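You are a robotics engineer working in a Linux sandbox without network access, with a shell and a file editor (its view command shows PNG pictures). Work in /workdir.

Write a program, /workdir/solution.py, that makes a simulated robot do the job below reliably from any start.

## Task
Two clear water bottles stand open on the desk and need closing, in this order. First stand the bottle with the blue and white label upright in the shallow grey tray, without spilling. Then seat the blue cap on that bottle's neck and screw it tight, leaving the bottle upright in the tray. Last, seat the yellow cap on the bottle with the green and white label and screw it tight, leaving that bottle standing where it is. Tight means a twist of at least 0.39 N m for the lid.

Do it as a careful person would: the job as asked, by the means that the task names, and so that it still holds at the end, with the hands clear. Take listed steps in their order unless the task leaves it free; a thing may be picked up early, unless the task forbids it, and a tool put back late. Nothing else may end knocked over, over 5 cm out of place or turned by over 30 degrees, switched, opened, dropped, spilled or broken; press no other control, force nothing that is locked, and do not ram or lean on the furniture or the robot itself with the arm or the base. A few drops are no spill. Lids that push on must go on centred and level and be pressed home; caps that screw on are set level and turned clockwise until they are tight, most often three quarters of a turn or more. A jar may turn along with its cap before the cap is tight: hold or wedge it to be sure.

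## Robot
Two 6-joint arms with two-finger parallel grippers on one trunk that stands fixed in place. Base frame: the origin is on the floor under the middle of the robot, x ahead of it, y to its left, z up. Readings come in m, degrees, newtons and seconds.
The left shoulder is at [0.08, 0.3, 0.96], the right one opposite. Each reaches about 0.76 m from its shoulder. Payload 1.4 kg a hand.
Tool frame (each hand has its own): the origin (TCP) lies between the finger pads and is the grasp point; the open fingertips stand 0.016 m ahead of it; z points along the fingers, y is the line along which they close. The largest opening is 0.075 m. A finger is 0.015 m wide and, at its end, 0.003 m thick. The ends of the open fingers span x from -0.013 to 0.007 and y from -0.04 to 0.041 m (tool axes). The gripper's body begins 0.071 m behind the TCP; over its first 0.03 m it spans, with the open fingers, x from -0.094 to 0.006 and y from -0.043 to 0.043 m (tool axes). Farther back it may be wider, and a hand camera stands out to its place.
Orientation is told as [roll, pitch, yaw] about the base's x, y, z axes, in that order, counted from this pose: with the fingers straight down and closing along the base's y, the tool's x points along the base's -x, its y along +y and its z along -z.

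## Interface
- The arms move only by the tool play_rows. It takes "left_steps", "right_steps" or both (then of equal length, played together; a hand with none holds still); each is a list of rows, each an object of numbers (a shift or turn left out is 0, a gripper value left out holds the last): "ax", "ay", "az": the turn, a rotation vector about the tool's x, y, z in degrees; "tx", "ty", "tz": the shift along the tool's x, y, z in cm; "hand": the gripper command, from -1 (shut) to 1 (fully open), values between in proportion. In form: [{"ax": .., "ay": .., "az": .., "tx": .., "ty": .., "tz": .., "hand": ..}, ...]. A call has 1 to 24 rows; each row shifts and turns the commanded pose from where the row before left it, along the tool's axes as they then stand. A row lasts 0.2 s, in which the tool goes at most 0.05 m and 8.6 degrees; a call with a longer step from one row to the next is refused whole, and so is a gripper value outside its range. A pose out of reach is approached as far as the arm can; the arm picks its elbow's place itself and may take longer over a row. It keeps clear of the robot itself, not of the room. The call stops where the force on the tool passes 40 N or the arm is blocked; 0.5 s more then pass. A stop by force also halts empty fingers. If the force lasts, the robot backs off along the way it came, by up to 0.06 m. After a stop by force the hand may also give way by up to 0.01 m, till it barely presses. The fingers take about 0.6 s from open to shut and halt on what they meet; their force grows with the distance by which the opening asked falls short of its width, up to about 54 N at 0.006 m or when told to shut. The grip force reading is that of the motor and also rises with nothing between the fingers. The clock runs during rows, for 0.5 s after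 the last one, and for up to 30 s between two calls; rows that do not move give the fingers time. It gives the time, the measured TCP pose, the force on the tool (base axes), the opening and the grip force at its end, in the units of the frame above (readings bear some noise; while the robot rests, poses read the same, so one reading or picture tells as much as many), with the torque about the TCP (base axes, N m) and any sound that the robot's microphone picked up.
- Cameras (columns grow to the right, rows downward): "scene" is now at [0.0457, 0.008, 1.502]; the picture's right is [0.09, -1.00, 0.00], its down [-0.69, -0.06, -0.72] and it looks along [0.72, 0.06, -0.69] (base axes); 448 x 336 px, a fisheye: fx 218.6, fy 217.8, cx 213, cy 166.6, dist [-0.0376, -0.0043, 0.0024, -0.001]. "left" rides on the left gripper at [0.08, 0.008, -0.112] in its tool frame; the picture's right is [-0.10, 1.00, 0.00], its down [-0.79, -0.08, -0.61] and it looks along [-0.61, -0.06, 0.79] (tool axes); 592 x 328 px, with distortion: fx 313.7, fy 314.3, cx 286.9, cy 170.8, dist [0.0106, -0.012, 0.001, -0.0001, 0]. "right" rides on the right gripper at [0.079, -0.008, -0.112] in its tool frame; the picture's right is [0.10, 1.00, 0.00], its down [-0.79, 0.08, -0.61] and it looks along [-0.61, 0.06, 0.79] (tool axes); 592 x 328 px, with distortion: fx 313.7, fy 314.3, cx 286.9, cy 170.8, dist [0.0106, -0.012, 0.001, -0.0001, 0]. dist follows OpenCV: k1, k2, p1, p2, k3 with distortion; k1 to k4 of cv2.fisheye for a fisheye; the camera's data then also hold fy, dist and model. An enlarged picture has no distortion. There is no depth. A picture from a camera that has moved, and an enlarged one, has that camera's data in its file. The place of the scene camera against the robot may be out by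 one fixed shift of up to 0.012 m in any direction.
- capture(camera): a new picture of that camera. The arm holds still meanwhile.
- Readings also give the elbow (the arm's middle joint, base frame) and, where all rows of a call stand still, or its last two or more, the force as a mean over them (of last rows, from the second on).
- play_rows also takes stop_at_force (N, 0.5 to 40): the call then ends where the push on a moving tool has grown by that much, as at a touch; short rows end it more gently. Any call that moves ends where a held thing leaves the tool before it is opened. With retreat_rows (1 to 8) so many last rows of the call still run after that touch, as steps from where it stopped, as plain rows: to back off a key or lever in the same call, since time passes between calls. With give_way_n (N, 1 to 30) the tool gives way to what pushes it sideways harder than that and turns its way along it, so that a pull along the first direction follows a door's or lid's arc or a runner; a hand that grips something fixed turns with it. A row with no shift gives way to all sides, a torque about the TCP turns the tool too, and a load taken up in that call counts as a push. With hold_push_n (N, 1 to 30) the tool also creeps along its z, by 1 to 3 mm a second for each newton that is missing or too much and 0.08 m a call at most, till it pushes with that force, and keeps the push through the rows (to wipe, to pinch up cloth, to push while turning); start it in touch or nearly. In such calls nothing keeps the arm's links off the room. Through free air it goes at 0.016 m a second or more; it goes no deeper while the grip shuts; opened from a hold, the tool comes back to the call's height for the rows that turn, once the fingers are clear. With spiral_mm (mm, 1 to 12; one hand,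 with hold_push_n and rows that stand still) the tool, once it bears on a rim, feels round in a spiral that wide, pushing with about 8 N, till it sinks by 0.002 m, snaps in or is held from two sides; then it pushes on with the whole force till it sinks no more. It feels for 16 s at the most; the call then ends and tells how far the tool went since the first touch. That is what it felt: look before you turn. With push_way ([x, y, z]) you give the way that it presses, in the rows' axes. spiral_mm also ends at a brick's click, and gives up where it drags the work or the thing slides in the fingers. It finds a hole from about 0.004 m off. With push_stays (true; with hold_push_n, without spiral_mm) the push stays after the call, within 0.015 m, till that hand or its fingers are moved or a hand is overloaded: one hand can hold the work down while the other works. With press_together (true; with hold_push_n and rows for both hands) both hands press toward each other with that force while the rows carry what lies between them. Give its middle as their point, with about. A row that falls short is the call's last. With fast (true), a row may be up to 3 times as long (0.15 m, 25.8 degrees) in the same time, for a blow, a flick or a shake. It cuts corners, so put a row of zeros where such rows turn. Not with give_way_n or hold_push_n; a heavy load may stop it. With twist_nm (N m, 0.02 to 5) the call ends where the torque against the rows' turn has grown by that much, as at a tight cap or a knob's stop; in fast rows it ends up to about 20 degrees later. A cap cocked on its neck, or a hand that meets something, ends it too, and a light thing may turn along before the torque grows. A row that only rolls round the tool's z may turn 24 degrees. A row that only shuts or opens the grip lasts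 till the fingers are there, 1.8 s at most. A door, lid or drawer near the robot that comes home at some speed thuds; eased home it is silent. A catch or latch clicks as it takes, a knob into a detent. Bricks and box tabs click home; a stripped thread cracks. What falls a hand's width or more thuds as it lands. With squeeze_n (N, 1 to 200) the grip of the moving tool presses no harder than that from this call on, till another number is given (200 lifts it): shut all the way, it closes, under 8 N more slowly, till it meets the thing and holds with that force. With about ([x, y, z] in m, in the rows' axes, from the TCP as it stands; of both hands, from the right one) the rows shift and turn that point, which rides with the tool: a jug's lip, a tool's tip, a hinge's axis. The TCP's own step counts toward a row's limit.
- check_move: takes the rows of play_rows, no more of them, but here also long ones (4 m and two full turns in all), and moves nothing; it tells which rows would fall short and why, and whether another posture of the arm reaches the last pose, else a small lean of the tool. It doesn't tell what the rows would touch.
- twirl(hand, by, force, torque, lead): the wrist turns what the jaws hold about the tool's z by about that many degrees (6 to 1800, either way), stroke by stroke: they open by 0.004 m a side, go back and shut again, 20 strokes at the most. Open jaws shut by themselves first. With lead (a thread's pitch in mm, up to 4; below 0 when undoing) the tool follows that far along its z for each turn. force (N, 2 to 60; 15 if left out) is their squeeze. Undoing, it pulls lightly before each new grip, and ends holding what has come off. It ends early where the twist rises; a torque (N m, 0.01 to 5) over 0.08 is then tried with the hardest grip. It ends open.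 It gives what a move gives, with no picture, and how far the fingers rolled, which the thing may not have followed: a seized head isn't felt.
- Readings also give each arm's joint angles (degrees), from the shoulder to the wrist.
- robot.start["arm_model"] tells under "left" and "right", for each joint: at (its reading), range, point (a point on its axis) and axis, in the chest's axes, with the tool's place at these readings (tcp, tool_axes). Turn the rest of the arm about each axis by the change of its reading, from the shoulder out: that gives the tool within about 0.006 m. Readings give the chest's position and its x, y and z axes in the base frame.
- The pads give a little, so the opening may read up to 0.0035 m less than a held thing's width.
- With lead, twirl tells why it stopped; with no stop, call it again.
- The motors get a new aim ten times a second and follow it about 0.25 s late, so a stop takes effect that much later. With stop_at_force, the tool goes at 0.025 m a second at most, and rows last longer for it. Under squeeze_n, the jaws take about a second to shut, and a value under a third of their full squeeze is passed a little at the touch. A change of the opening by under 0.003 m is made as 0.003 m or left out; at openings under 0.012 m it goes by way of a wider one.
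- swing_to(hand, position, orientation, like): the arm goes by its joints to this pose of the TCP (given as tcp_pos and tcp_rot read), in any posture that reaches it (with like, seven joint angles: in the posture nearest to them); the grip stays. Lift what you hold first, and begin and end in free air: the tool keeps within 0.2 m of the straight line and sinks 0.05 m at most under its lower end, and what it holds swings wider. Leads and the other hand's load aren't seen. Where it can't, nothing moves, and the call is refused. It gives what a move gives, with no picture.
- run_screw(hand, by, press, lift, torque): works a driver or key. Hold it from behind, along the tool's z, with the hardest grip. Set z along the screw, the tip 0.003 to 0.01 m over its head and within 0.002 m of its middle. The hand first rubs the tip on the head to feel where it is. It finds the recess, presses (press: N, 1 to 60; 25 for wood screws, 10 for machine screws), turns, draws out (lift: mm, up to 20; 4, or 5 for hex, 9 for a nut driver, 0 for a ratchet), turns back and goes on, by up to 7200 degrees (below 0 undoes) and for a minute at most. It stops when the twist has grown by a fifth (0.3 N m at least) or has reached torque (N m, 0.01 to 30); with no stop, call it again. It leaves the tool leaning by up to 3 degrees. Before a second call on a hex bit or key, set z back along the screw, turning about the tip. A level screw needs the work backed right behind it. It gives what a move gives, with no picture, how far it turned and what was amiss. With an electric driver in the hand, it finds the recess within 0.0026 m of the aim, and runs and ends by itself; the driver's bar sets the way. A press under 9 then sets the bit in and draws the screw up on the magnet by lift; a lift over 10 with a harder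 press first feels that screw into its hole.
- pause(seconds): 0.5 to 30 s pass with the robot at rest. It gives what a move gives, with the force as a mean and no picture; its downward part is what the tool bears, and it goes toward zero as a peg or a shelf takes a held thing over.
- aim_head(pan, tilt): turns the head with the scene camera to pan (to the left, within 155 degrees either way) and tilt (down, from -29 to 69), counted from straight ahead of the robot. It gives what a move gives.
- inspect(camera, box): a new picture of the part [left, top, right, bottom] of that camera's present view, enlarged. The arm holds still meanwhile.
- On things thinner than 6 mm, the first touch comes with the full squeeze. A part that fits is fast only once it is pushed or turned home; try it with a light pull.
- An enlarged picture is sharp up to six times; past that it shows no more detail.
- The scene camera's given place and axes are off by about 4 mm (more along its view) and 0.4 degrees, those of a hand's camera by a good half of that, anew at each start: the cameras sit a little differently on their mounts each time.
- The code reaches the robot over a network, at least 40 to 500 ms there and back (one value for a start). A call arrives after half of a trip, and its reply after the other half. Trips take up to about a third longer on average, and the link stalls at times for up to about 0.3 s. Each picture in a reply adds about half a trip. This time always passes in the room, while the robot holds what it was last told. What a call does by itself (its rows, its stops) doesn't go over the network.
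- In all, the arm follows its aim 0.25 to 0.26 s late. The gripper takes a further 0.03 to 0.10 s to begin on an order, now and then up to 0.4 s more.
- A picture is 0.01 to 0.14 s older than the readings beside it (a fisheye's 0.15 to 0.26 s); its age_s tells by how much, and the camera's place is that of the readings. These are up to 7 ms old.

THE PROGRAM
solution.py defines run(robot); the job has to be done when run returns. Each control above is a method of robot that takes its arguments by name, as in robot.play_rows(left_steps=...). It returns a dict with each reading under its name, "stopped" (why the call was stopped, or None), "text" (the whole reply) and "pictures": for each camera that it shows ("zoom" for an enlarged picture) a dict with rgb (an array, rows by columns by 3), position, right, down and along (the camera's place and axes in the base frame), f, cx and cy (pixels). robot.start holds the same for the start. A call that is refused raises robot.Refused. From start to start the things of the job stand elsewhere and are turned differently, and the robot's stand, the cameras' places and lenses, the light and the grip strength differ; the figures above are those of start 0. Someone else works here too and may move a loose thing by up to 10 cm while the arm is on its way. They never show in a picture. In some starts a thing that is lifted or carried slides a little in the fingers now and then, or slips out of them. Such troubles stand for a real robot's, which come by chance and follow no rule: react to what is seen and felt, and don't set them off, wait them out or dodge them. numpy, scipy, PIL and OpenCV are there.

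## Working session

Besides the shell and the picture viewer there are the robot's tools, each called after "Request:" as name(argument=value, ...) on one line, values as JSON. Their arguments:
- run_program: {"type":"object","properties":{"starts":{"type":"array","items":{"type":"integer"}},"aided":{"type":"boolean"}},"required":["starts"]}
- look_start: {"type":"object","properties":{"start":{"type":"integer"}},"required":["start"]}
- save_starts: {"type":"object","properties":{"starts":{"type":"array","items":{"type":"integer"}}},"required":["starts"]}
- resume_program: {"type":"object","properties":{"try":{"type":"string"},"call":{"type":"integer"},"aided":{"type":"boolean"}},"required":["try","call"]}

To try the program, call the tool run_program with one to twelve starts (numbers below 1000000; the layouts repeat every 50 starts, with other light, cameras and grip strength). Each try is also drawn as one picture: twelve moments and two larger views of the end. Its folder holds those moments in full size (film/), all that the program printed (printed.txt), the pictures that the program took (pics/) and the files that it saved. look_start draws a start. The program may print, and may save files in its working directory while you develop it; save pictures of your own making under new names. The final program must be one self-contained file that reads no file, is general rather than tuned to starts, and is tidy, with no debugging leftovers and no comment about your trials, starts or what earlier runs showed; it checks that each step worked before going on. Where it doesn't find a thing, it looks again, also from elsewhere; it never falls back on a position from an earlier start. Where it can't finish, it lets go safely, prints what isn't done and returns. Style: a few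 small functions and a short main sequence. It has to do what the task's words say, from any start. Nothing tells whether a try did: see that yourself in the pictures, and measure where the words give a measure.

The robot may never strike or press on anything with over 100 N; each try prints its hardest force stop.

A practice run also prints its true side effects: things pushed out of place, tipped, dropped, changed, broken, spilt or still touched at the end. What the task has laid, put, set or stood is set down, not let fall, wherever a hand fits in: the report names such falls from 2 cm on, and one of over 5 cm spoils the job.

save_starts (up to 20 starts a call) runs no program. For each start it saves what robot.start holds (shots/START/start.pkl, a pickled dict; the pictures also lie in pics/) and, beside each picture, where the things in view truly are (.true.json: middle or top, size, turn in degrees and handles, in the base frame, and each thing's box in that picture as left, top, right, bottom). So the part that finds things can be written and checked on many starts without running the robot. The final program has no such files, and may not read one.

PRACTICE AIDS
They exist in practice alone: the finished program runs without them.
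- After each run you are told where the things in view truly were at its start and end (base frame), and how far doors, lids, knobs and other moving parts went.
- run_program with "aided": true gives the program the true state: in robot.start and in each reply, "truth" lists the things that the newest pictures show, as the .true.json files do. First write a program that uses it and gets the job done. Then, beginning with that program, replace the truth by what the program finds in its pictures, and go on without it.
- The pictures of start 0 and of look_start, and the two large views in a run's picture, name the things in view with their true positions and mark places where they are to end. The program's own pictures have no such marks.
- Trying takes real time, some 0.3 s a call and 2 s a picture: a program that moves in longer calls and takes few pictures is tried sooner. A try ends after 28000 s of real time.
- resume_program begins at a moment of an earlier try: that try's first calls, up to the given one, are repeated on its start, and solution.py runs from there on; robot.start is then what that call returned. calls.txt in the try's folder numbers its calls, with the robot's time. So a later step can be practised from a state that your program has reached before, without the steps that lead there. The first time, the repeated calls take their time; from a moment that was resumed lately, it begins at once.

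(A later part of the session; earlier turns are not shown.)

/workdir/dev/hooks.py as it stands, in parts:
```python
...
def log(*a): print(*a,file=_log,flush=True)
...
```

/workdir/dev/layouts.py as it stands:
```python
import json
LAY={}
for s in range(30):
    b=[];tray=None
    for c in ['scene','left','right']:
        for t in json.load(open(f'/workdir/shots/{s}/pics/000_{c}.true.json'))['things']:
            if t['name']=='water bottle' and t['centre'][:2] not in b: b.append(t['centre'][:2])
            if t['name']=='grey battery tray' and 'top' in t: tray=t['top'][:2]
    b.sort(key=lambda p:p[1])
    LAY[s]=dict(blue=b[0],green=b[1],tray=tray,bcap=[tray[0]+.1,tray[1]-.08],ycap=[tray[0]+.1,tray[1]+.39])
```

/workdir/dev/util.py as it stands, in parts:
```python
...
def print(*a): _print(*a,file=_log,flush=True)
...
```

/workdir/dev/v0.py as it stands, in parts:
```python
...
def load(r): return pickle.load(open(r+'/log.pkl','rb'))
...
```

```bash
cd /workdir && cat src/c_see.py; cat dev/hooks.py dev/s11.py; cat lg.sh; ls runs/043_start250 runs/043_start250/film
```

```text
# ---------------------------------------------------------------- seeing

COARSE, MEDIUM = (0.003, 0.0015, 0.0008), (0.002, 0.0012, 0.0008)  # how far off an edge the three rounds of a fit look
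FINE, FINEST = (0.002, 0.001, 0.0004), (0.001, 0.0007, 0.0004)
FINGER_INNER = [(0.004, 0.0373, 0.0135), (-0.005, 0.0374, 0.0135), (-0.023, 0.0367, -0.0145)]
FINGER_OUTER = [(0.008, 0.0403, 0.0085), (0.008, 0.0438, -0.0125), (0.008, 0.055, -0.0405)]


def camera_pose(picture):
    axes = np.array([picture[k] for k in ('right', 'down', 'along')], float).T
    return np.array(picture['position'], float), Rotation.from_matrix(axes).as_matrix()


class View:
    """An undistorted picture with its camera, as maps of how blue, yellow, green, white or dark grey it is."""

    def __init__(self, picture):
        self.position, self.axes = camera_pose(picture)
        self.f, self.centre = picture['f'], np.array([picture['cx'], picture['cy']])
        r, g, b = cv2.split(cv2.GaussianBlur(picture['rgb'].astype(np.float32), (0, 0), 0.7))
        total = r + g + b + 80
        self.maps = {'blue': 5 * np.maximum(b - r, 0) / total,
                     'yellow': 5.5 * np.maximum(np.minimum(r, g) - b, 0) / total,
                     'green': 10 * np.maximum(g - np.maximum(r, b), 0) / total,
                     'white': 1.5 * np.log(np.minimum(np.minimum(r, g), b) + 30),
                     'grey': 8 * (b - r) / total - np.log(r + 30)}

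    def pixels(self, points):
        p = (points - self.position) @ self.axes
        return self.centre + self.f * p[..., :2] / np.maximum(p[..., 2:], 1e-3)

    def sample(self, tone, points):
        return map_coordinates(self.maps[tone], np.moveaxis(self.pixels(points), -1, 0)[::-1], order=1, cval=np.nan)

    def facing(self, places, ups):
        """For each place, axes (rows) that point towards the camera, sideways and up."""
        side = unit(np.cross(ups, self.position - places))
        return np.stack([np.cross(side, ups), side, np.broadcast_to(ups, side.shape)], axis=1)

    def match(self, shape, places, axes):
        """Per place and edge of the shape: how well the picture shows that edge there (-1 to 1)."""
        edges = [self.sample(tone, places[:, None] + a @ axes) - self.sample(tone, places[:, None] + b @ axes)
                 for tone, a, b in shape]
        return np.column_stack([np.tanh(np.nan_to_num(edge)).mean(axis=1) for edge in edges])

    def box(self, place, depth, width, height):
        """Half edges of a box round a place: along the line of sight, across it and upwards."""
        along = unit(place - self.position)
        side = unit(np.cross(along, UP))
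        return np.array([depth * along, width * side, height * np.cross(side, along)])


# A shape is a list of edges (tone, points just inside, points just outside), `reach` off the true edge.
# Round shapes are told in the axes that face the camera.

def arc(radius, height, first=-65, last=65, count=12):
    a = np.radians(np.linspace(first, last, count))
    return np.c_[radius * np.cos(a), radius * np.sin(a), np.full(count, height)]


def flanks(radius, low, high):
    return np.vstack([arc(radius, z, -84, 84, 2) for z in np.linspace(low, high, 4)])


def cap_shape(tone, reach):
    top, side, r = CAP_H / 2, CAP_H / 2 - 0.003, CAP_R - CAP_EDGE
    return [(tone, arc(r - reach, reach - top), arc(r + reach, -reach - top)),
            (tone, arc(r - reach, top - reach, 120, 240), arc(r + reach, top + reach, 120, 240)),
            (tone, flanks(CAP_R - reach, -side, side), flanks(CAP_R + reach, -side, side))]


def ring_shape(tone, reach):
    inward, top = min(reach, RING_H / 2), RING_H / 2
    return [(tone, arc(RING_R - inward / 2, inward - top), arc(RING_R + reach / 2, -reach - top)),
            (tone, arc(RING_TOP_R + inward / 2, top - inward), arc(RING_TOP_R - reach / 2, top + reach)),
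            (tone, flanks(RING_R - inward, -top / 2, top / 2), flanks(RING_R + reach, -top / 2, top / 2))]


def label_shape(tone, reach, side=0):
    """The whole label, or only its left (-1) or right (1) half."""
    low, high = -LABEL_H / 2, LABEL_H / 2
    edges = [(tone, arc(BOTTLE_R, low + reach), arc(BOTTLE_R, low - reach)),
             ('white', arc(BOTTLE_R, high - reach), arc(BOTTLE_R, high + min(reach, STRIPE / 2))),
             ('white', flanks(BOTTLE_R - reach, -0.008, 0.012), flanks(BOTTLE_R + reach, -0.008, 0.012))]
    return [(colour, a[side * a[:, 1] >= 0], b[side * b[:, 1] >= 0]) for colour, a, b in edges]


def near_label_shape(tone, reach):
    """The label from close by. Its lower and upper edge count double: its flanks may fade into the background."""
    lower, upper, pale = label_shape(tone, reach)
    band = 0.001 - LABEL_H / 2, 0.013 - LABEL_H / 2
    coloured = tone, flanks(BOTTLE_R - 0.001 - reach, *band), flanks(BOTTLE_R + reach, *band)
    return 2 * [lower, upper] + [pale, coloured]


def bottle_shape(label, reach, side=0):
    """The label, which is its middle, and the ring below the neck."""
    rise = (RING_Z - LABEL_Z) * UP
    ring = ring_shape(CAP_OF[label], reach)
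    return label_shape(label, reach, side) + [(tone, a + rise, b + rise) for tone, a, b in (ring[0], ring[2])]


def tray_shape(towards, reach):
    """The tray's outline in its own axes: the foot of the walls that face towards the camera, the top of the others."""
    edges = []
    for out, along in (([1, 0, 0], [0, 1, 0]), ([0, 1, 0], [1, 0, 0])):
        half = np.array([TRAY_L, TRAY_W, 0]) / 2
        for way in np.array([out, np.negative(out)]):
            line = way * half + np.linspace(-0.8, 0.8, 12)[:, None] * half * along
            line[:, 2] = 0 if towards @ way > 0 else TRAY_H
            edges.append(('grey', line - reach * way, line + reach * way))
    return edges


def finger_shape(reach):
    """The outline of the open fingers as the hand's camera sees it, in the tool frame."""
    edges = []
    for corners, out in ((FINGER_INNER, -1), (FINGER_OUTER, 1)):
        line = np.vstack([np.linspace(a, b, 6) for a, b in zip(corners, corners[1:])])
        off = np.array([0, out * reach, 0])
        edges += [('white', (line + off) * [1, side, 1], (line - off) * [1, side, 1]) for side in (-1, 1)]
    return edges


def support(edges):
    """One score per row of edge qualities, which prefers all edges fairly seen to a few well seen."""
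    return np.sqrt(np.maximum(edges + 0.03, 0)).mean(axis=1)


# Per kind of round thing: its shape, the radius that a picture of it takes in, how finely it is fitted,
# how its edges are scored and the least quality that counts as seeing it.
KINDS = {'cap': (cap_shape, 0.022, FINE, support, 0.35),
         'cap at hand': (cap_shape, 0.022, FINEST, support, 0.22),
         'ring': (ring_shape, 0.022, FINE, support, 0.35),
         'label': (near_label_shape, 0.05, MEDIUM, partial(np.mean, axis=1), 0.27),
         'bottle': (bottle_shape, 0.1, COARSE, support, 0.2)}


def evolve(score, size, reaches, count=240):
    """The point of the cube ±1 that scores best, by differential evolution with ever finer edges."""
    rng = np.random.default_rng(0)
    crowd = rng.uniform(-1, 1, (12000, size))
    crowd = crowd[np.argsort(-score(crowd, reaches[0]))[:count]]
    for reach, rounds in zip(reaches, (4, 15, 70)):
        scores = score(crowd, reach)
        for _ in range(rounds):
            lead = crowd[rng.choice(np.argsort(-scores)[:count // 3], count)]
            a, b = crowd[rng.integers(count, size=(2, count))]
            young = np.clip(crowd + rng.uniform(0.3, 0.9, (count, 1)) * (lead - crowd + a - b), -1, 1)
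            trial = score(young, reach)
            crowd[trial > scores] = young[trial > scores]
            scores = np.maximum(trial, scores)
    return crowd[np.argmax(scores)]


def fit(view, shape, place, box, tilt, reaches, score=support):
    """Middle, axis and edge qualities of a round shape within a box round a place, tilted by up to `tilt`."""
    def poses(x):
        places = place + x[:, :3] @ box
        return places, view.facing(places, unit(UP + np.radians(tilt) * x[:, 3:] @ np.eye(3)[:2]))

    best = poses(evolve(lambda x, reach: score(view.match(shape(reach), *poses(x))), 5, reaches)[None])
    return best[0][0], best[1][0, 2], view.match(shape(reaches[-1]), *best)[0]


def fit_tray(view, place, axes):
    """Middle, axes (rows) and edge qualities of the tray, from a guess at the first two."""
    def poses(x):
        return place + x * [0.02, 0.02, 0], axes @ turn(0.3 * x[:, 2:] * UP)

    shape = partial(tray_shape, axes @ (view.position - place))
    best = poses(evolve(lambda x, reach: view.match(shape(reach), *poses(x)).mean(axis=1), 3, COARSE)[None])
    return best[0][0], best[1][0], view.match(shape(COARSE[0]), *best)[0]


def mount_error(view, pose):
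    """How far a hand's camera truly sits from its given place (tool frame), by where it shows the open fingers."""
    def quality(x, reach):
        return view.match(finger_shape(reach), pose[0] - x @ box, pose[1].T).mean(axis=1)

    box = view.box(pose[0], 0.014, 0.008, 0.008)
    best = evolve(quality, 3, FINE)
    log('mount', mm(best @ box @ pose[1]), quality(best[None], FINE[-1]).round(2))
    return best @ box @ pose[1] * (quality(best[None], FINE[-1]) > 0.2)


# ================= practice logging (not part of the program)
import pickle,sys,traceback
_log=open('log.txt','w'); LOG=[]; TAG=['']; LAST={}
np.set_printoptions(precision=4,suppress=True,linewidth=220)
def log(*a): print(*a,file=_log,flush=True)
def mm(v): return np.round(1000*np.asarray(v,float),1)
class Spy:
    def __init__(s,robot): s._r=robot; s.start=robot.start; s.Refused=robot.Refused; s.n=0; LAST['reply']=robot.start; LAST['spy']=s
    def __getattr__(s,name):
        f=getattr(s._r,name)
        def call(**k):
            r=f(**k); s.n+=1; LAST['clock']=r.get('clock',LAST.get('clock'))
            if 'left_tcp_pos' in r: LAST['reply']=r
            if r.get('pictures'):
                fr=sys._getframe(1); names=[]
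                while fr and len(names)<4: names.append(fr.f_code.co_name); fr=fr.f_back
                LAST['truth']=r.get('truth')
                for key,pic in r['pictures'].items():
                    LOG.append(dict(tag=TAG[0] or '/'.join(n for n in names[::-1] if n not in('look','<listcomp>','run','_run')),n=s.n,cam=k.get('camera'),pic=pic,truth=r.get('truth'),read={a:b for a,b in LAST['reply'].items() if a not in('pictures','truth','text')}))
            else:
                extra=[l for l in r.get('text','').split('\n') if not l.startswith(('clock','left_','right_','chest','head')) and 'joints allow' not in l]
                if extra: log(f'  [{s.n}]',name,' | '.join(extra)[:330])
            return r
        return call
def true(name,p):
    ts=[t for t in (LAST.get('truth') or []) if t['name']==name and 'centre' in t]
    return min(ts,key=lambda t:np.linalg.norm(np.array(t['centre'])-p)) if ts else dict(centre=[np.nan]*3,tilt=-1,yaw=0,foot_top_z=[0,0])
def wrap(f):
    def g(robot):
        AIDED[0]=bool(robot.start.get('truth'))
        try: f(Spy(robot))
        except Exception: log(traceback.format_exc()); print('CRASH',traceback.format_exc()[-90:])
        finally: log('end clock',LAST.get('clock'),'calls',LAST['spy'].n); pickle.dump(LOG,open('log.pkl','wb'))
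    return g

def peek(g,tag,place,arms=(),heading=0):
    if not AIDED[0]: return
    if tag!='sweep' or not LAST.get('truth') or np.isnan(true('lid',place)['centre'][0]): TAG[0]='peek '+tag; g.look('scene',place,.06); TAG[0]=''
    b=true('water bottle',place); c=true('lid',place); bc=np.array(b['centre']); cc=np.array(c['centre']); d=cc-bc
    log(f'  PEEK {tag} [{LAST["spy"].n}] bottle',mm(bc),'tilt',b['tilt'],'yaw',b['yaw'],'| cap along/left/rise',mm([d@level(heading),d@level(heading+90),d[2]-.095]),'tilt',c['tilt'],'rel',(c['yaw']-b['yaw'])%360,*[f'| {a.side[0]} miss {mm(a.aim[0]-a.pose[0])}' for a in arms])
def peek2(g,look=False):
    if not AIDED[0]: return
    if look: TAG[0]='peek'; g.look('scene',np.array([.48,-.08,.85]),.25); TAG[0]=''
    t=true('grey battery tray',np.zeros(3)); b=true('water bottle',np.array([.45,-.25,.86]))
    log('  PEEK bottle-tray',mm(np.array(b['centre'])-t['centre']),'tilt',b['tilt'],b['foot_top_z'])
AIDED=[False]
run=wrap(run)
#!/bin/bash
# usage: lg.sh run start [extra grep -v pattern]
grep -v "^    reach\|park miss${3:+\\|$3}" /workdir/runs/$1_start$2/log.txt | sed 's/ off \[.*//; s/; the commanded pose is now the measured one//; s/  */ /g; s/\[ /[/g' | cut -c1-175
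runs/043_start250:
calls.txt
film
film.png
log.pkl
log.txt
pics
printed.txt
solution.py

runs/043_start250/film:
00_0s.png
01_32s.png
02_66s.png
03_100s.png
04_144s.png
05_206s.png
06_326s.png
07_451s.png
08_595s.png
09_696s.png
10_815s.png
11_932s.png
```

View /workdir/runs/043_start250/film.png

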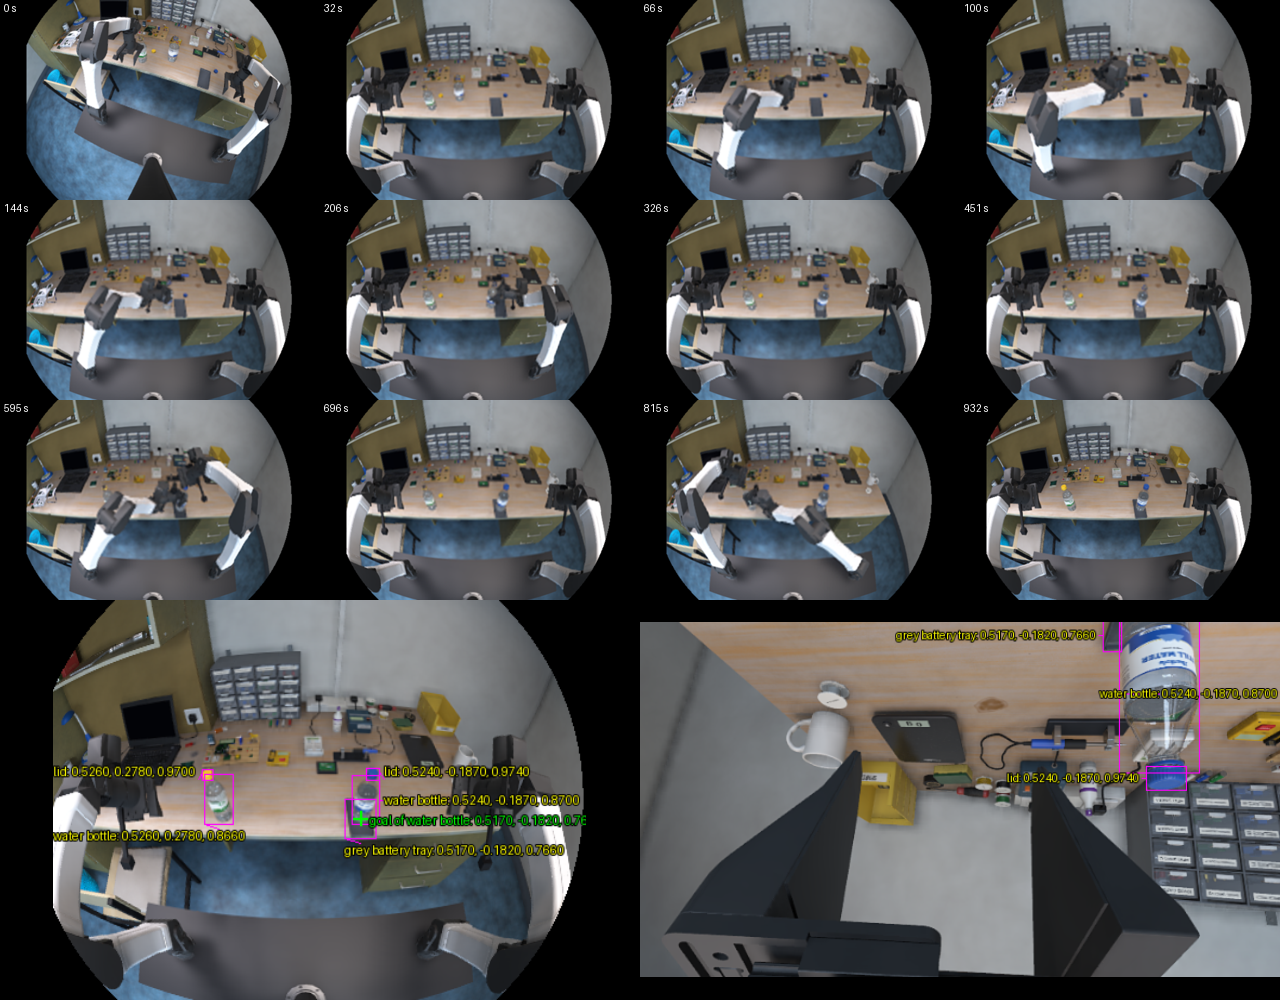

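```bash
cd /workdir && grep -v "^    reach\|park miss" runs/043_start250/log.txt | sed 's/  */ /g' | cut -c1-330 | sed -n 28,175p | grep -v "find \|slide"
```

```text
 see label [56] [-2.4 1.1 1.6] [0.7 0.4] [0.66 0.82 0.66 0.82 0.56 0.19] tool [-3.9 2.2 54.3] off [12. 14.9 -9.9] [-1. 1.7 3.7]
 width 0.0635 miss [ 0. -0.4 0.5]
 over: tray [ -8.2 -16.1 0. ] [ 0.17 0.8 0.05 -0.02] bottle [-6.1 -6.7 -0.6] [ 6.9 -0.1] [0.16 0.31 0.59 0.55 0.67]
 [84] play_rows stops so far: 1 | stopped in row 5 (left hand): the arm was blocked; the commanded pose is now the measured one
 route right 3 [278.1 276.9 276.9]
 [85] play_rows stops so far: 1
 [86] swing_to stops so far: 1
 [87] play_rows stops so far: 1
 [88] play_rows stops so far: 1
 [89] play_rows stops so far: 1
 route left 39 [ 57.4 51.9 180.5]
 [90] play_rows stops so far: 1
 [91] play_rows stops so far: 1
 [92] swing_to stops so far: 1
TROUBLE the left arm was stopped in row 5 (left hand): the arm was blocked
 placed [ 18.9 130.7 0. ]
carry plan 0.0466 right 45.0 (75, 0.1) [0. 0. 0.]
 [101] play_rows stops so far: 1
 route right 23 [324.6 59.8 59.8]
 [102] play_rows stops so far: 1
 see label [103] [-11.7 -6.9 7.3] [-2.9 -0.2] [0.41 0.66 0.41 0.66 0.57 0.25] tool [-21.3 9.1 89.4] off [0. 0. 0.] [0. 0. 0.]
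 [104] play_rows stops so far: 1
 see label [105] [0.3 3. 1.8] [-0.6 -1.9] [0.56 0.72 0.56 0.72 0.56 0.32] tool [-7. 0. 58.2] off [11.8 6.9 -6.3] [-0.5 0.8 2.1]
 [106] play_rows stops so far: 1
 [107] play_rows stops so far: 1
 width 0.0635 miss [-0.2 0.2 -1. ]
 [108] play_rows stops so far: 1
 [109] play_rows stops so far: 1
 [111] play_rows stops so far: 1
 [113] play_rows stops so far: 1
 [115] play_rows stops so far: 1
 [117] play_rows stops so far: 1
 [119] play_rows stops so far: 1
 over: tray [0.3 0.1 0. ] [0.35 0.88 0.84 0.45] bottle [-1.5 3.8 0.3] [-0.5 -0.9] [0.29 0.28 0.31 0.76 0.5 ]
 [121] play_rows stops so far: 1
 over: tray [0.2 0.1 0. ] [0.45 0.88 0.84 0.55] bottle [-1.1 3.9 0.5] [-0.5 -0.4] [0.29 0.27 0.27 0.76 0.5 ]
 [123] play_rows stops so far: 1
 [124] play_rows stops so far: 1
 [125] play_rows stops so far: 1
 [126] play_rows stops so far: 1
 [127] play_rows stops so far: 1
 [128] play_rows stops so far: 1
 [129] play_rows stops so far: 1
 route right 19 [ 58.9 55.3 210.8]
 [130] play_rows stops so far: 1
 [131] swing_to stops so far: 1
 placed [ 5.9 -3.1 0. ]
close plan 0.0427 0 0 (90, 0.13)
pick plan right 0.016 -115 -30
 [151] play_rows stops so far: 1
 route right 34 [239.1 60.1 60.1]
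 [152] play_rows stops so far: 1
 [153] play_rows stops so far: 1
 see cap [154] [ 0.4 -3.4 9.2] [8.7 2.5] [0.74 0.81 0.77] tool [ 0.6 4.4 61.8] off [0. 0. 0.] [0. 0. 0.]
 [155] play_rows stops so far: 1
 [156] play_rows stops so far: 2, the hardest at 40 N | stopped in row 1 (right hand): the force on the tool passed its limit at 40 N (the readings are from after the stop); the commanded pose is now the measured one
 route left 3 [194.4 194.4 195.7]
 [157] play_rows stops so far: 2, the hardest at 40 N
 [158] swing_to stops so far: 2, the hardest at 40 N
 route right 43 [ 32.1 32.1 238.7]
 [159] play_rows stops so far: 2, the hardest at 40 N
 [160] play_rows stops so far: 2, the hardest at 40 N
 [161] swing_to stops so far: 2, the hardest at 40 N
TROUBLE the right arm was stopped in row 1 (right hand): the force on the tool passed its limit at 40 N (the readings are from after the stop)
close plan 0.0391 10 -5 (85, 0.12)
 route left 9 [195.7 192.9 192.9]
 [174] play_rows stops so far: 2, the hardest at 40 N
 [175] swing_to stops so far: 2, the hardest at 40 N
 see bottle [176] [ 18. -13.7 22.5] [-6. 1.2] [0.11 0.26 0.32 0.57 0.35] tool [-214.4 89.3 199.2] off [0. 0. 0.] [0. 0. 0.]
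 route left 9 [193.7 193.7 196.4]
 [181] play_rows stops so far: 2, the hardest at 40 N
 [182] swing_to stops so far: 2, the hardest at 40 N
pick plan right 0.0032 -115 -30
 [183] play_rows stops so far: 2, the hardest at 40 N
 route right 33 [239.1 44. 44. ]
 [184] play_rows stops so far: 2, the hardest at 40 N
 [185] play_rows stops so far: 2, the hardest at 40 N
 see cap [186] [ 14.2 -12.7 8.1] [8.9 3.2] [0.74 0.81 0.77] tool [-3.2 21.1 61. ] off [0. 0. 0.] [0. 0. 0.]
 [187] play_rows stops so far: 2, the hardest at 40 N
 [188] play_rows stops so far: 3, the hardest at 40 N | stopped in row 1 (right hand): the force on the tool passed its limit at 40 N (the readings are from after the stop); the commanded pose is now the measured one
 route left 3 [197.2 195.7 195.7]
 [189] play_rows stops so far: 3, the hardest at 40 N
 [190] swing_to stops so far: 3, the hardest at 40 N
 route right 42 [ 12.2 12.2 245. ]
 [191] play_rows right hand out of reach, approached as far as the arm can: row 8 (row 8: the arm can't take that pose from this posture; short by 0.013 m and 1.0 degrees) | stops so far: 3, the hardest at 40 N
TROUBLE the right arm fell short
 route right 31 [ 68.6 68.6 245. ]
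 [192] play_rows stops so far: 3, the hardest at 40 N
 [193] play_rows stops so far: 3, the hardest at 40 N
 [194] swing_to stops so far: 3, the hardest at 40 N
TROUBLE the right arm was stopped in row 1 (right hand): the force on the tool passed its limit at 40 N (the readings are from after the stop)
close plan 0.0401 0 -10 (85, 0.12)
 route left 9 [195.7 192.9 192.9]
 [207] play_rows stops so far: 3, the hardest at 40 N
 [208] swing_to stops so far: 3, the hardest at 40 N
```

```bash
cd /workdir && cat dev/pick.py; cat dev/v0.py; python3 - <<'E'
import pickle,numpy as np
L=pickle.load(open('runs/043_start250/log.pkl','rb'))
for e in L:
    r=e['read']
    if 54<=e['n']<=84 or e['n'] in(154,186,219,225): print(e['n'],e['tag'],e['cam'],r['left_joint angles'] if e['n']<100 else r['right_joint angles'],r['left_tcp_pos'] if e['n']<100 else r['right_tcp_pos'], r['left_wrist_force'] if e['n']<100 else r['right_wrist_force'])
E
sed -n 150,162p runs/043_start250/calls.txt | cut -c1-300
```

```text
# usage: pick.py run:idx,idx ... -> m.png
exec(open('/workdir/dev/v0.py').read())
ims=[]; W=400
for a in sys.argv[1:]:
    if a.isdigit(): W=int(a); continue
    r,ns=a.split(':'); L=load(glob.glob('/workdir/runs/'+r)[0])
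    for n in ns.split(','):
        e=[e for e in L if e['n']==int(n)][0]; im=e['pic']['rgb'][:,:,::-1]; im=cv2.resize(im,None,fx=W/im.shape[1],fy=W/im.shape[1],interpolation=cv2.INTER_AREA)
        cv2.putText(im,f'{r[-7:]}:{n}',(3,14),0,.45,(0,255,255),1); ims.append(im)
sheet(ims,min(len(ims),1600//W))
import pickle,glob,sys,time
from functools import partial
from scipy.optimize import minimize
sys.path.insert(0,'/workdir/dev')
for f in sorted(glob.glob('/workdir/src/[a-z]_*.py')): exec(open(f).read())
np.set_printoptions(precision=4,suppress=True,linewidth=200)
def load(r): return pickle.load(open(r+'/log.pkl','rb'))
def tagged(L,t): return [e for e in L if e['tag']==t]
def truefoot(e,k): return np.r_[sorted([t['centre'][:2] for t in e['truth'] if t['name']=='water bottle'],key=lambda p:p[1])[k],DESK]
def near(e,name,p): return min([t for t in e['truth'] if t['name']==name and 'centre' in t],key=lambda t:np.linalg.norm(np.array(t['centre'])-p))
def readpose(r,h): return np.array(r[h+'_tcp_pos']),Rotation.from_euler('xyz',r[h+'_tcp_rot'],degrees=True).as_matrix()@FINGERS_DOWN
def draw(pic,items,sc=1):
    view=View(pic); im=cv2.resize(pic['rgb'][:,:,::-1],None,fx=sc,fy=sc,interpolation=cv2.INTER_CUBIC)
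    for shape,p,up in items:
        s=unit(np.cross(up,view.position-p)); F=np.array([np.cross(s,up),s,up])
        for _,a,b in shape:
            for q in view.pixels(p+(a+b)/2@F): cv2.circle(im,tuple(np.round((q+.5)*sc-.5).astype(int).tolist()),1,(0,0,255),-1)
    return im
def crop(im,c,w,h):
    im=cv2.copyMakeBorder(im,h,h,w,w,0); x,y=np.clip(np.round(c).astype(int),0,[im.shape[1]-2*w,im.shape[0]-2*h]); return im[y+h//2:y+h//2+h,x+w//2:x+w//2+w]
def sheet(ims,cols,out='m.png'):
    h=max(i.shape[0] for i in ims);w=max(i.shape[1] for i in ims)
    W=np.zeros((h*((len(ims)+cols-1)//cols),w*cols,3),np.uint8)
    for k,i in enumerate(ims): W[h*(k//cols):h*(k//cols)+i.shape[0],w*(k%cols):w*(k%cols)+i.shape[1]]=i
    cv2.imwrite('/workdir/'+out,W)
54 align/see/zoom left [44.4, 40.8, 0.0, 105.3, -19.2, 154.2, 34.5] [0.5089, 0.0549, 0.8596] [-1.1, -0.3, 3.1]
56 align/see/zoom left [41.4, 42.4, 0.0, 103.0, -26.4, 152.0, 29.9] [0.5387, 0.0594, 0.8712] [-0.2, -1.9, -0.6]
62 carry/slide/zoom left [35.2, 43.1, 0.0, 95.4, -23.1, 146.3, 25.7] [0.5873, 0.0846, 0.895] [2.5, -1.4, -6.3]
64 carry/slide/zoom left [36.4, 40.4, 0.0, 103.6, -35.1, 132.0, 17.1] [0.5756, 0.0465, 0.8921] [0.6, 1.0, -4.5]
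66 carry/slide/zoom left [36.5, 39.5, 0.0, 106.6, -39.6, 116.6, 11.3] [0.5653, 0.0088, 0.8878] [4.1, -3.0, -6.2]
68 carry/slide/zoom left [35.6, 39.6, 0.0, 106.8, -41.7, 100.0, 6.8] [0.5564, -0.0267, 0.89] [-4.7, 2.3, -1.9]
70 carry/slide/zoom left [34.7, 41.8, 0.0, 103.0, -39.9, 83.4, 2.6] [0.5463, -0.0618, 0.887] [-6.4, 4.0, -3.5]
72 carry/slide/zoom left [34.0, 45.7, 0.0, 94.8, -35.3, 67.4, -1.8] [0.5388, -0.0982, 0.8907] [-5.5, 2.6, -2.5]
74 carry/slide/zoom left [33.9, 52.0, 0.0, 81.2, -25.5, 52.2, -6.9] [0.5307, -0.1346, 0.8936] [-6.0, 4.3, -4.1]
76 carry/slide/zoom left [34.9, 62.6, 0.0, 58.3, -8.1, 37.4, -14.9] [0.5207, -0.174, 0.8972] [-12.9, 8.8, -3.2]
78 stand_in_tray/centre_over_tray/zoom scene [34.9, 62.6, 0.0, 57.8, -7.6, 37.5, -14.9] [0.5209, -0.1743, 0.8989] [-8.5, 4.5, -2.9]
79 carry/slide/zoom left [34.9, 62.6, 0.0, 57.8, -7.6, 37.5, -14.9] [0.5209, -0.1743, 0.8989] [-8.5, 4.5, -2.9]
81 carry/slide/zoom left [34.0, 52.4, 0.0, 80.3, -25.4, 51.7, -7.0] [0.531, -0.1373, 0.8952] [5.3, -3.8, -4.2]
83 carry/slide/zoom left [34.1, 46.1, 0.0, 94.5, -34.6, 67.5, -1.7] [0.538, -0.0988, 0.8865] [8.0, -4.7, -6.0]
154 align/see/zoom right [-9.3, 72.1, 0.0, 35.6, 67.3, 60.3, 101.4] [0.621, -0.2707, 0.8286] [5.6, -0.9, 0.7]
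186 align/see/zoom right [-7.8, 69.2, 0.0, 41.3, 64.7, 60.3, 101.0] [0.6135, -0.2549, 0.8289] [-7.8, 1.0, 0.9]
219 align/see/zoom right [-7.2, 73.4, 0.0, 33.6, 68.6, 60.4, 101.3] [0.6195, -0.2498, 0.8258] [5.7, -1.0, 0.3]
225 align/see/zoom right [-7.0, 81.7, 0.0, 25.5, 73.9, 60.0, 101.2] [0.6085, -0.2457, 0.7862] [7.1, -1.5, -0.6]
150 264.2 s inspect
151 268.3 s play_rows
152 274.5 s play_rows
153 278.9 s play_rows
154 279.3 s inspect
155 281.3 s play_rows
156 282.9 s play_rows
157 284.7 s play_rows
158 285.9 s swing_to
159 292.2 s play_rows
160 297.0 s play_rows
161 298.2 s swing_to
162 298.6 s inspect
```

```bash
cd /workdir && python3 dev/pick.py 043_start250:74,76,78,79 400; grep -n "^    reach" runs/043_start250/log.txt | sed -n 1,200p | awk 'NR>=1' | sed 's/  */ /g' | sed -n 8,30p
```

```text
39: reach [ 0.2 -0.5 0.4] [-0. 0.1 -0.1 -0. 0.1 -0.1] trim [-0.1 0.1 -0.2 0.6 0.1 -0.3]
79: reach [0.4 0. 0.4] [ 0.1 -0.1 0. -0. -0.2 -0.1] trim [0. 0. 0. 0. 0. 0.]
82: reach [ 1.2 0.5 -0.1] [ 0.1 0.1 -0.2 -0.2 -0.3 0. ] trim [0. 0. 0. 0. 0. 0.]
99: reach [-0.1 0.1 -1.9] [ 0.1 0.2 0.1 -0.2 -0.3 0.2] trim [0. 0. 0. 0. 0. 0.]
134: reach [-24.9 3.6 -15.5] [ 0.2 3. -3. 7.4 -0.8 0.1] trim [0. 0. 0. 0. 0. 0.]
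173: reach [-22.5 3.7 -14.6] [ 0.3 4.6 -6.3 8.7 -0.6 0.2] trim [0. 0. 0. 0. 0. 0.]
215: reach [-28.7 5.5 -16.6] [ 0.2 4. -4.5 9.4 -0.1 0. ] trim [0. 0. 0. 0. 0. 0.]
217: reach [-15.8 2.4 10.1] [ 0.2 2.6 -7.7 9.9 -0.5 -0.3] trim [ 0.1 2. -2. 2. -0. 0. ]
219: reach [-19.1 2.8 11. ] [ 0.2 3.1 -9.1 11.8 -0.7 -0.2] trim [ 0.2 2. -2. 2. -0.3 -0.2]
221: reach [-17.8 2.6 11.7] [ 0.2 3.7 -10.4 12.4 -0.5 -0.3] trim [ 0.4 2. -2. 2. -0.8 -0.3]
225: reach [-20.3 7.8 1.3] [ 0.6 3.2 -6.6 9.5 0. 0.3] trim [ 0.5 2. -2. 2. -1.1 -0.5]
227: reach [-21.4 7.4 -3.1] [ 0.6 4.7 -8.8 10.7 -0. 0.2] trim [ 0.8 2. -2. 2. -1.1 -0.3]
229: reach [-20.5 6.3 -1.3] [ 0.4 4.7 -8.9 10.6 0.5 -0.1] trim [ 1.2 2. -2. 2. -1.1 -0.2]
231: reach [-21.8 6.2 -3. ] [ 0.4 4.3 -7.8 10.2 0.4 -0. ] trim [ 1.4 2. -2. 2. -0.8 -0.2]
273: reach [-2.9 0.4 -3.3] [0. 0.3 0. 0.5 0. 0.1] trim [0. 0. 0. 0. 0. 0.]
275: reach [-0.4 -0.1 0.6] [ 0. -0.1 0.1 0.1 -0. 0. ] trim [0. 0.2 0. 0.3 0. 0.1]
278: reach [-3. -0.1 -0.1] [ 0. -0.6 1.1 -0.1 -0. -0.2] trim [0. 0.2 0. 0.3 0. 0.1]
280: reach [0.5 0.1 4.9] [-0. -0.3 -0.5 0.8 0. -0.1] trim [ 0. -0.2 0.6 0.3 0. -0.1]
282: reach [3.8 1.3 4.6] [ 0.1 -0.3 -0.1 -0.6 0. 0.1] trim [ 0. -0.4 0.3 0.7 0. -0.1]
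284: reach [ 1. -0.3 1.1] [-0. -0. -0.1 -0.1 0. 0. ] trim [ 0.1 -0.6 0.3 0.3 0. -0.1]
302: reach [ 0.1 -0.1 -0.7] [-0. 0.1 -0. -0.1 0.1 0. ] trim [0. 0. 0. 0. 0. 0.]
305: reach [ 0.6 0.6 -0.7] [ 0.1 0.1 0. -0.3 -0.1 0.1] trim [0. 0. 0. 0. 0. 0.]
314: reach [-0.5 -0.7 2.2] [-0.1 -0.2 -0.2 0.3 0.1 -0.1] trim [0. 0. 0. 0. 0. 0.]
```

View /workdir/m.png

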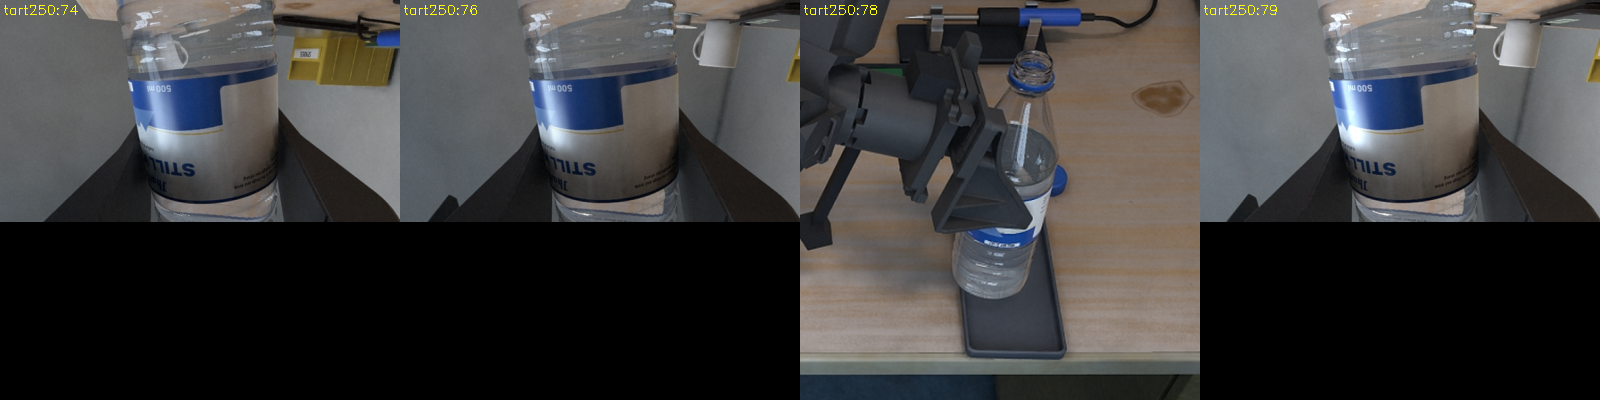

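```bash
cd /workdir && cat dev/q6.py; cat dev/q1.py; ls runs | tail -60 | tr '\n' ' '; echo; for d in runs/03[0-9]_* runs/04*; do if grep -q "PEEK bottle-tray" $d/log.txt 2>/dev/null; then echo "$d $(grep -m1 'carry plan' $d/log.txt | cut -c12-40) $(grep 'PEEK bottle-tray' $d/log.txt | sed -n 2,4p | sed 's/.*tilt/t/' | tr '\n' ' ')"; fi; done
```

```text
exec(open('/workdir/dev/q1.py').read().split('for s,l in LAY')[0])
def leads(side,way):
    out=[]
    for j in joints_for(side,way):
        h=skeleton(side,j+np.vstack([np.zeros(6),np.eye(6)]))[2][:,2]; sag=BOTTLE_WEIGHT*(h[1:]-h[0])/STIFFNESS
        a,b=poses_of(side,[j,j+sag]); out.append((1000*np.linalg.norm(a[0]-b[0]),np.degrees(np.linalg.norm(turn_of(a[1].T@b[1]))),j[4]))
    return np.array(out)
for s,l in LAY.items():
    OUT=[]; g=Rig.__new__(Rig); g.setbacks=0; g.arms={k:A(g,k) for k in BASE}; P=lambda k,z=0:np.r_[l[k],DESK+z]
    g.feet={'blue':P('blue'),'green':P('green')}
    arm,h,hold,way=plan_carry(g,P('tray')); L=leads(arm.side,way)
    print(s,arm.side,hold,'max',L[:,:2].max(0).round(1),'ends',L[0].round(),L[-1].round())
exec(open('/workdir/dev/v0.py').read()); exec(open('/workdir/dev/layouts.py').read())
def log(*a): OUT.append(' '.join(str(x) for x in a))
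def mm(v): return np.round(1000*np.asarray(v,float)).astype(int)
class A:
    def __init__(s,rig,side): s.rig,s.side=rig,side; s.joints=PARK*([1]*6 if side=='left' else [-1,1,1,1,-1,-1])
    def read(s,n): return .075
    def park(s): pass
def take_cap(arm,tone,centre,plan): log('TAKE',arm.side[0],round(plan[0],3),round(plan[1]-bearing(arm.side,centre)),plan[2])
def put_cap(arm,tone,spot,lean): arm.rig.caps[tone]=spot
for s,l in LAY.items():
    OUT=[]; g=Rig.__new__(Rig); g.setbacks=int(sys.argv[1]) if len(sys.argv)==2 else 0; g.arms={k:A(g,k) for k in BASE}; P=lambda k,z=0:np.r_[l[k],DESK+z]
    g.feet={'blue':P('blue'),'green':P('green')}; g.caps={'blue':P('bcap',CAP_H/2),'yellow':P('ycap',CAP_H/2)}
    try: arm,h,hold,way=plan_carry(g,P('tray')); OUT[-1]=OUT[-1][11:].split(' [')[0]
    except Trouble as t: log(t)
    g.feet['blue']=P('tray')
    for label,side in(('blue','right'),('green','left')):
        d=g.arms[side]
        try: st,h,hold=plan_closing(d,label); OUT[-1]=OUT[-1][11:]
        except Trouble as t: log(t)
        fetch_cap(d,CAP_OF[label],None)
    print(s,' | '.join(OUT))
038_start107 038_start12 038_start122 038_start125 038_start154 038_start16 038_start172 038_start176 038_start177 038_start179 038_start3 038_start8 039_start16 039_start216 039_start55 039_start61 039_start63 039_start64 039_start66 039_start69 039_start70 039_start71 039_start74 039_start78 040_start53 040_start57 040_start58 040_start76 041_start100 041_start101 041_start102 041_start104 041_start106 041_start109 041_start110 041_start115 041_start117 041_start123 041_start124 041_start168 042_start100 042_start110 042_start150 042_start152 042_start160 042_start161 042_start200 042_start222 043_start103 043_start105 043_start108 043_start112 043_start113 043_start114 043_start120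 043_start128 043_start157 043_start204 043_start229 043_start250 
runs/035_start1 0.0467 right 45.0000000000000 t 1 [0.783, 0.997] t 0 [0.784, 0.998] t 0 [0.785, 0.998] 
runs/035_start13 0.0466 right 45.0000000000000 t 2 [0.76, 0.975] t 0 [0.76, 0.973] t 1 [0.781, 0.995] 
runs/035_start50 0.0466 right 44.9999999999999 t 1 [0.775, 0.989] t 1 [0.782, 0.996] t 0 [0.783, 0.996] 
runs/035_start54 0.0466 left 45.0 (75, 0.1) [0 t 1 [0.777, 0.991] t 4 [0.776, 0.993] t 0 [0.764, 0.977] 
runs/035_start6 0.0466 right 45.0000000000000 t 1 [0.785, 0.999] t 1 [0.784, 1.0] t 1 [0.785, 0.999] 
runs/035_start9 0.0466 right 45.0 (75, 0.1) [ t 1 [0.779, 0.994] t 0 [0.76, 0.973] t 1 [0.78, 0.994] 
runs/036_start10 0.0467 right 44.9999999999999 t 1 [0.778, 0.993] t 1 [0.785, 0.999] t 0 [0.786, 1.0] 
runs/036_start11 0.0461 right 50.0 (75, 0.1) [ t 2 [0.759, 0.975] t 0 [0.76, 0.973] t 0 [0.781, 0.995] 
runs/036_start14 0.0467 right 44.9999999999999 t 0 [0.78, 0.994] t 0 [0.782, 0.996] t 0 [0.784, 0.997] 
runs/036_start15 0.0467 right 45.0 (75, 0.1) [ t 1 [0.779, 0.993] t 0 [0.787, 1.0] t 0 [0.789, 1.002] 
runs/036_start17 0.0467 right 45.0 (75, 0.1) [ t 1 [0.778, 0.992] t 2 [0.787, 1.003] t 0 [0.76, 0.973] 
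runs/036_start19 0.0467 right 45.0000000000000 t 1 [0.783, 0.997] t 0 [0.786, 0.999] t 1 [0.791, 1.005] 
runs/036_start2 0.045 right 60.0 (75, 0.1) [0 t 1 [0.779, 0.994] t 2 [0.789, 1.004] t 0 [0.764, 0.977] 
runs/036_start20 0.0426 right 54.9999999999999 t 1 [0.775, 0.99] t 0 [0.782, 0.995] t 0 [0.782, 0.995] 
runs/036_start21 0.0467 right 44.9999999999999 t 1 [0.776, 0.99] t 0 [0.785, 0.998] t 0 [0.764, 0.977] 
runs/036_start23 0.0467 right 45.0 (75, 0.1) [ t 0 [0.781, 0.994] t 1 [0.786, 1.0] t 0 [0.764, 0.977] 
runs/036_start24 0.0467 right 45.0 (75, 0.1) [ t 2 [0.759, 0.975] t 0 [0.76, 0.973] t 1 [0.778, 0.992] 
runs/036_start28 0.0417 right 55.0 (80, 0.11)  t 0 [0.76, 0.973] t 0 [0.784, 0.998] t 0 [0.785, 0.998] 
runs/037_start105 0.0217 right 60.0 (75, 0.1) [ t 1 [0.783, 0.997] t 0 [0.784, 0.997] t 0 [0.785, 0.998] 
runs/037_start107 0.0467 right 45.0 (75, 0.1) [ t 1 [0.778, 0.992] t 1 [0.783, 0.997] t 0 [0.782, 0.996] 
runs/037_start118 0.0467 right 44.9999999999999 t 1 [0.776, 0.991] t 0 [0.789, 1.002] t 0 [0.764, 0.977] 
runs/037_start122 0.0467 right 44.9999999999999 t 1 [0.778, 0.992] t 1 [0.785, 0.999] t 1 [0.784, 0.998] 
runs/037_start125 0.0467 right 45.0 (75, 0.1) [ t 1 [0.781, 0.995] 
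runs/037_start126 0.0467 right 45.0000000000000 t 1 [0.774, 0.989] t 0 [0.784, 0.998] t 0 [0.764, 0.977] 
runs/037_start127 0.0467 right 45.0 (75, 0.1) [ t 1 [0.781, 0.995] t 0 [0.76, 0.973] t 2 [0.759, 0.975] 
runs/037_start129 0.0466 right 45.0 (75, 0.1) [ t 0 [0.78, 0.994] t 1 [0.786, 1.0] t 1 [0.787, 1.001] 
runs/037_start2 0.045 right 59.99999999999999 t 1 [0.782, 0.996] t 2 [0.79, 1.006] t 0 [0.764, 0.977] 
runs/037_start21 0.0467 right 45.0 (75, 0.1) [ t 1 [0.776, 0.99] t 0 [0.782, 0.996] t 0 [0.78, 0.994] 
runs/037_start50 0.0466 right 45.0 (75, 0.1) [ t 1 [0.776, 0.99] t 0 [0.785, 0.999] t 0 [0.785, 0.998] 
runs/037_start73 0.0466 right 44.9999999999999 t 1 [0.781, 0.995] t 0 [0.781, 0.995] t 0 [0.764, 0.977] 
runs/038_start107 0.0467 right 45.0000000000000 t 1 [0.781, 0.995] t 0 [0.76, 0.973] t 0 [0.783, 0.996] 
runs/038_start12 0.0467 right 44.9999999999999 t 0 [0.778, 0.991] t 1 [0.787, 1.002] t 1 [0.789, 1.002] 
runs/038_start122 0.0467 right 45.0000000000000 t 0 [0.776, 0.99] t 1 [0.783, 0.997] t 0 [0.784, 0.997] 
runs/038_start125 0.0467 right 45.0 (75, 0.1) [ t 1 [0.785, 0.999] t 1 [0.788, 1.003] t 1 [0.786, 0.999] 
runs/038_start154 0.0466 left 45.0 (75, 0.1) [0 t 0 [0.78, 0.993] t 4 [0.775, 0.993] t 0 [0.764, 0.977] 
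runs/038_start16 0.0466 right 45.0 (75, 0.1) [ t 1 [0.778, 0.992] t 0 [0.783, 0.996] t 0 [0.764, 0.977] 
runs/038_start172 0.0467 right 45.0 (75, 0.1) [ t 0 [0.778, 0.991] t 1 [0.784, 0.998] t 0 [0.783, 0.997] 
runs/038_start176 0.0467 right 45.0 (75, 0.1) [ t 0 [0.779, 0.992] t 1 [0.784, 0.999] t 0 [0.764, 0.977] 
runs/038_start177 0.0467 right 45.0 (75, 0.1) [ t 1 [0.779, 0.994] t 0 [0.785, 0.999] t 0 [0.764, 0.977] 
runs/038_start179 0.0466 right 44.9999999999999 t 0 [0.779, 0.993] t 1 [0.786, 1.0] t 1 [0.788, 1.002] 
runs/038_start3 0.0467 right 45.0000000000000 t 1 [0.76, 0.974] t 0 [0.76, 0.973] t 1 [0.779, 0.993] 
runs/038_start8 0.0467 right 45.0 (75, 0.1) [ t 1 [0.778, 0.992] t 1 [0.782, 0.996] t 0 [0.764, 0.977] 
runs/040_start53 0.0467 right 45.0000000000000 t 0 [0.76, 0.973] t 0 [0.78, 0.993] t 0 [0.786, 0.999] 
runs/040_start57 0.0467 right 45.0 (75, 0.1) [ t 0 [0.76, 0.973] t 1 [0.78, 0.994] t 1 [0.785, 0.999] 
runs/040_start58 0.0467 right 45.0 (75, 0.1) [ t 0 [0.76, 0.973] t 0 [0.76, 0.973] t 1 [0.777, 0.992] 
runs/040_start76 0.0467 right 44.9999999999999 t 0 [0.76, 0.973] t 0 [0.779, 0.992] t 1 [0.784, 0.998] 
```

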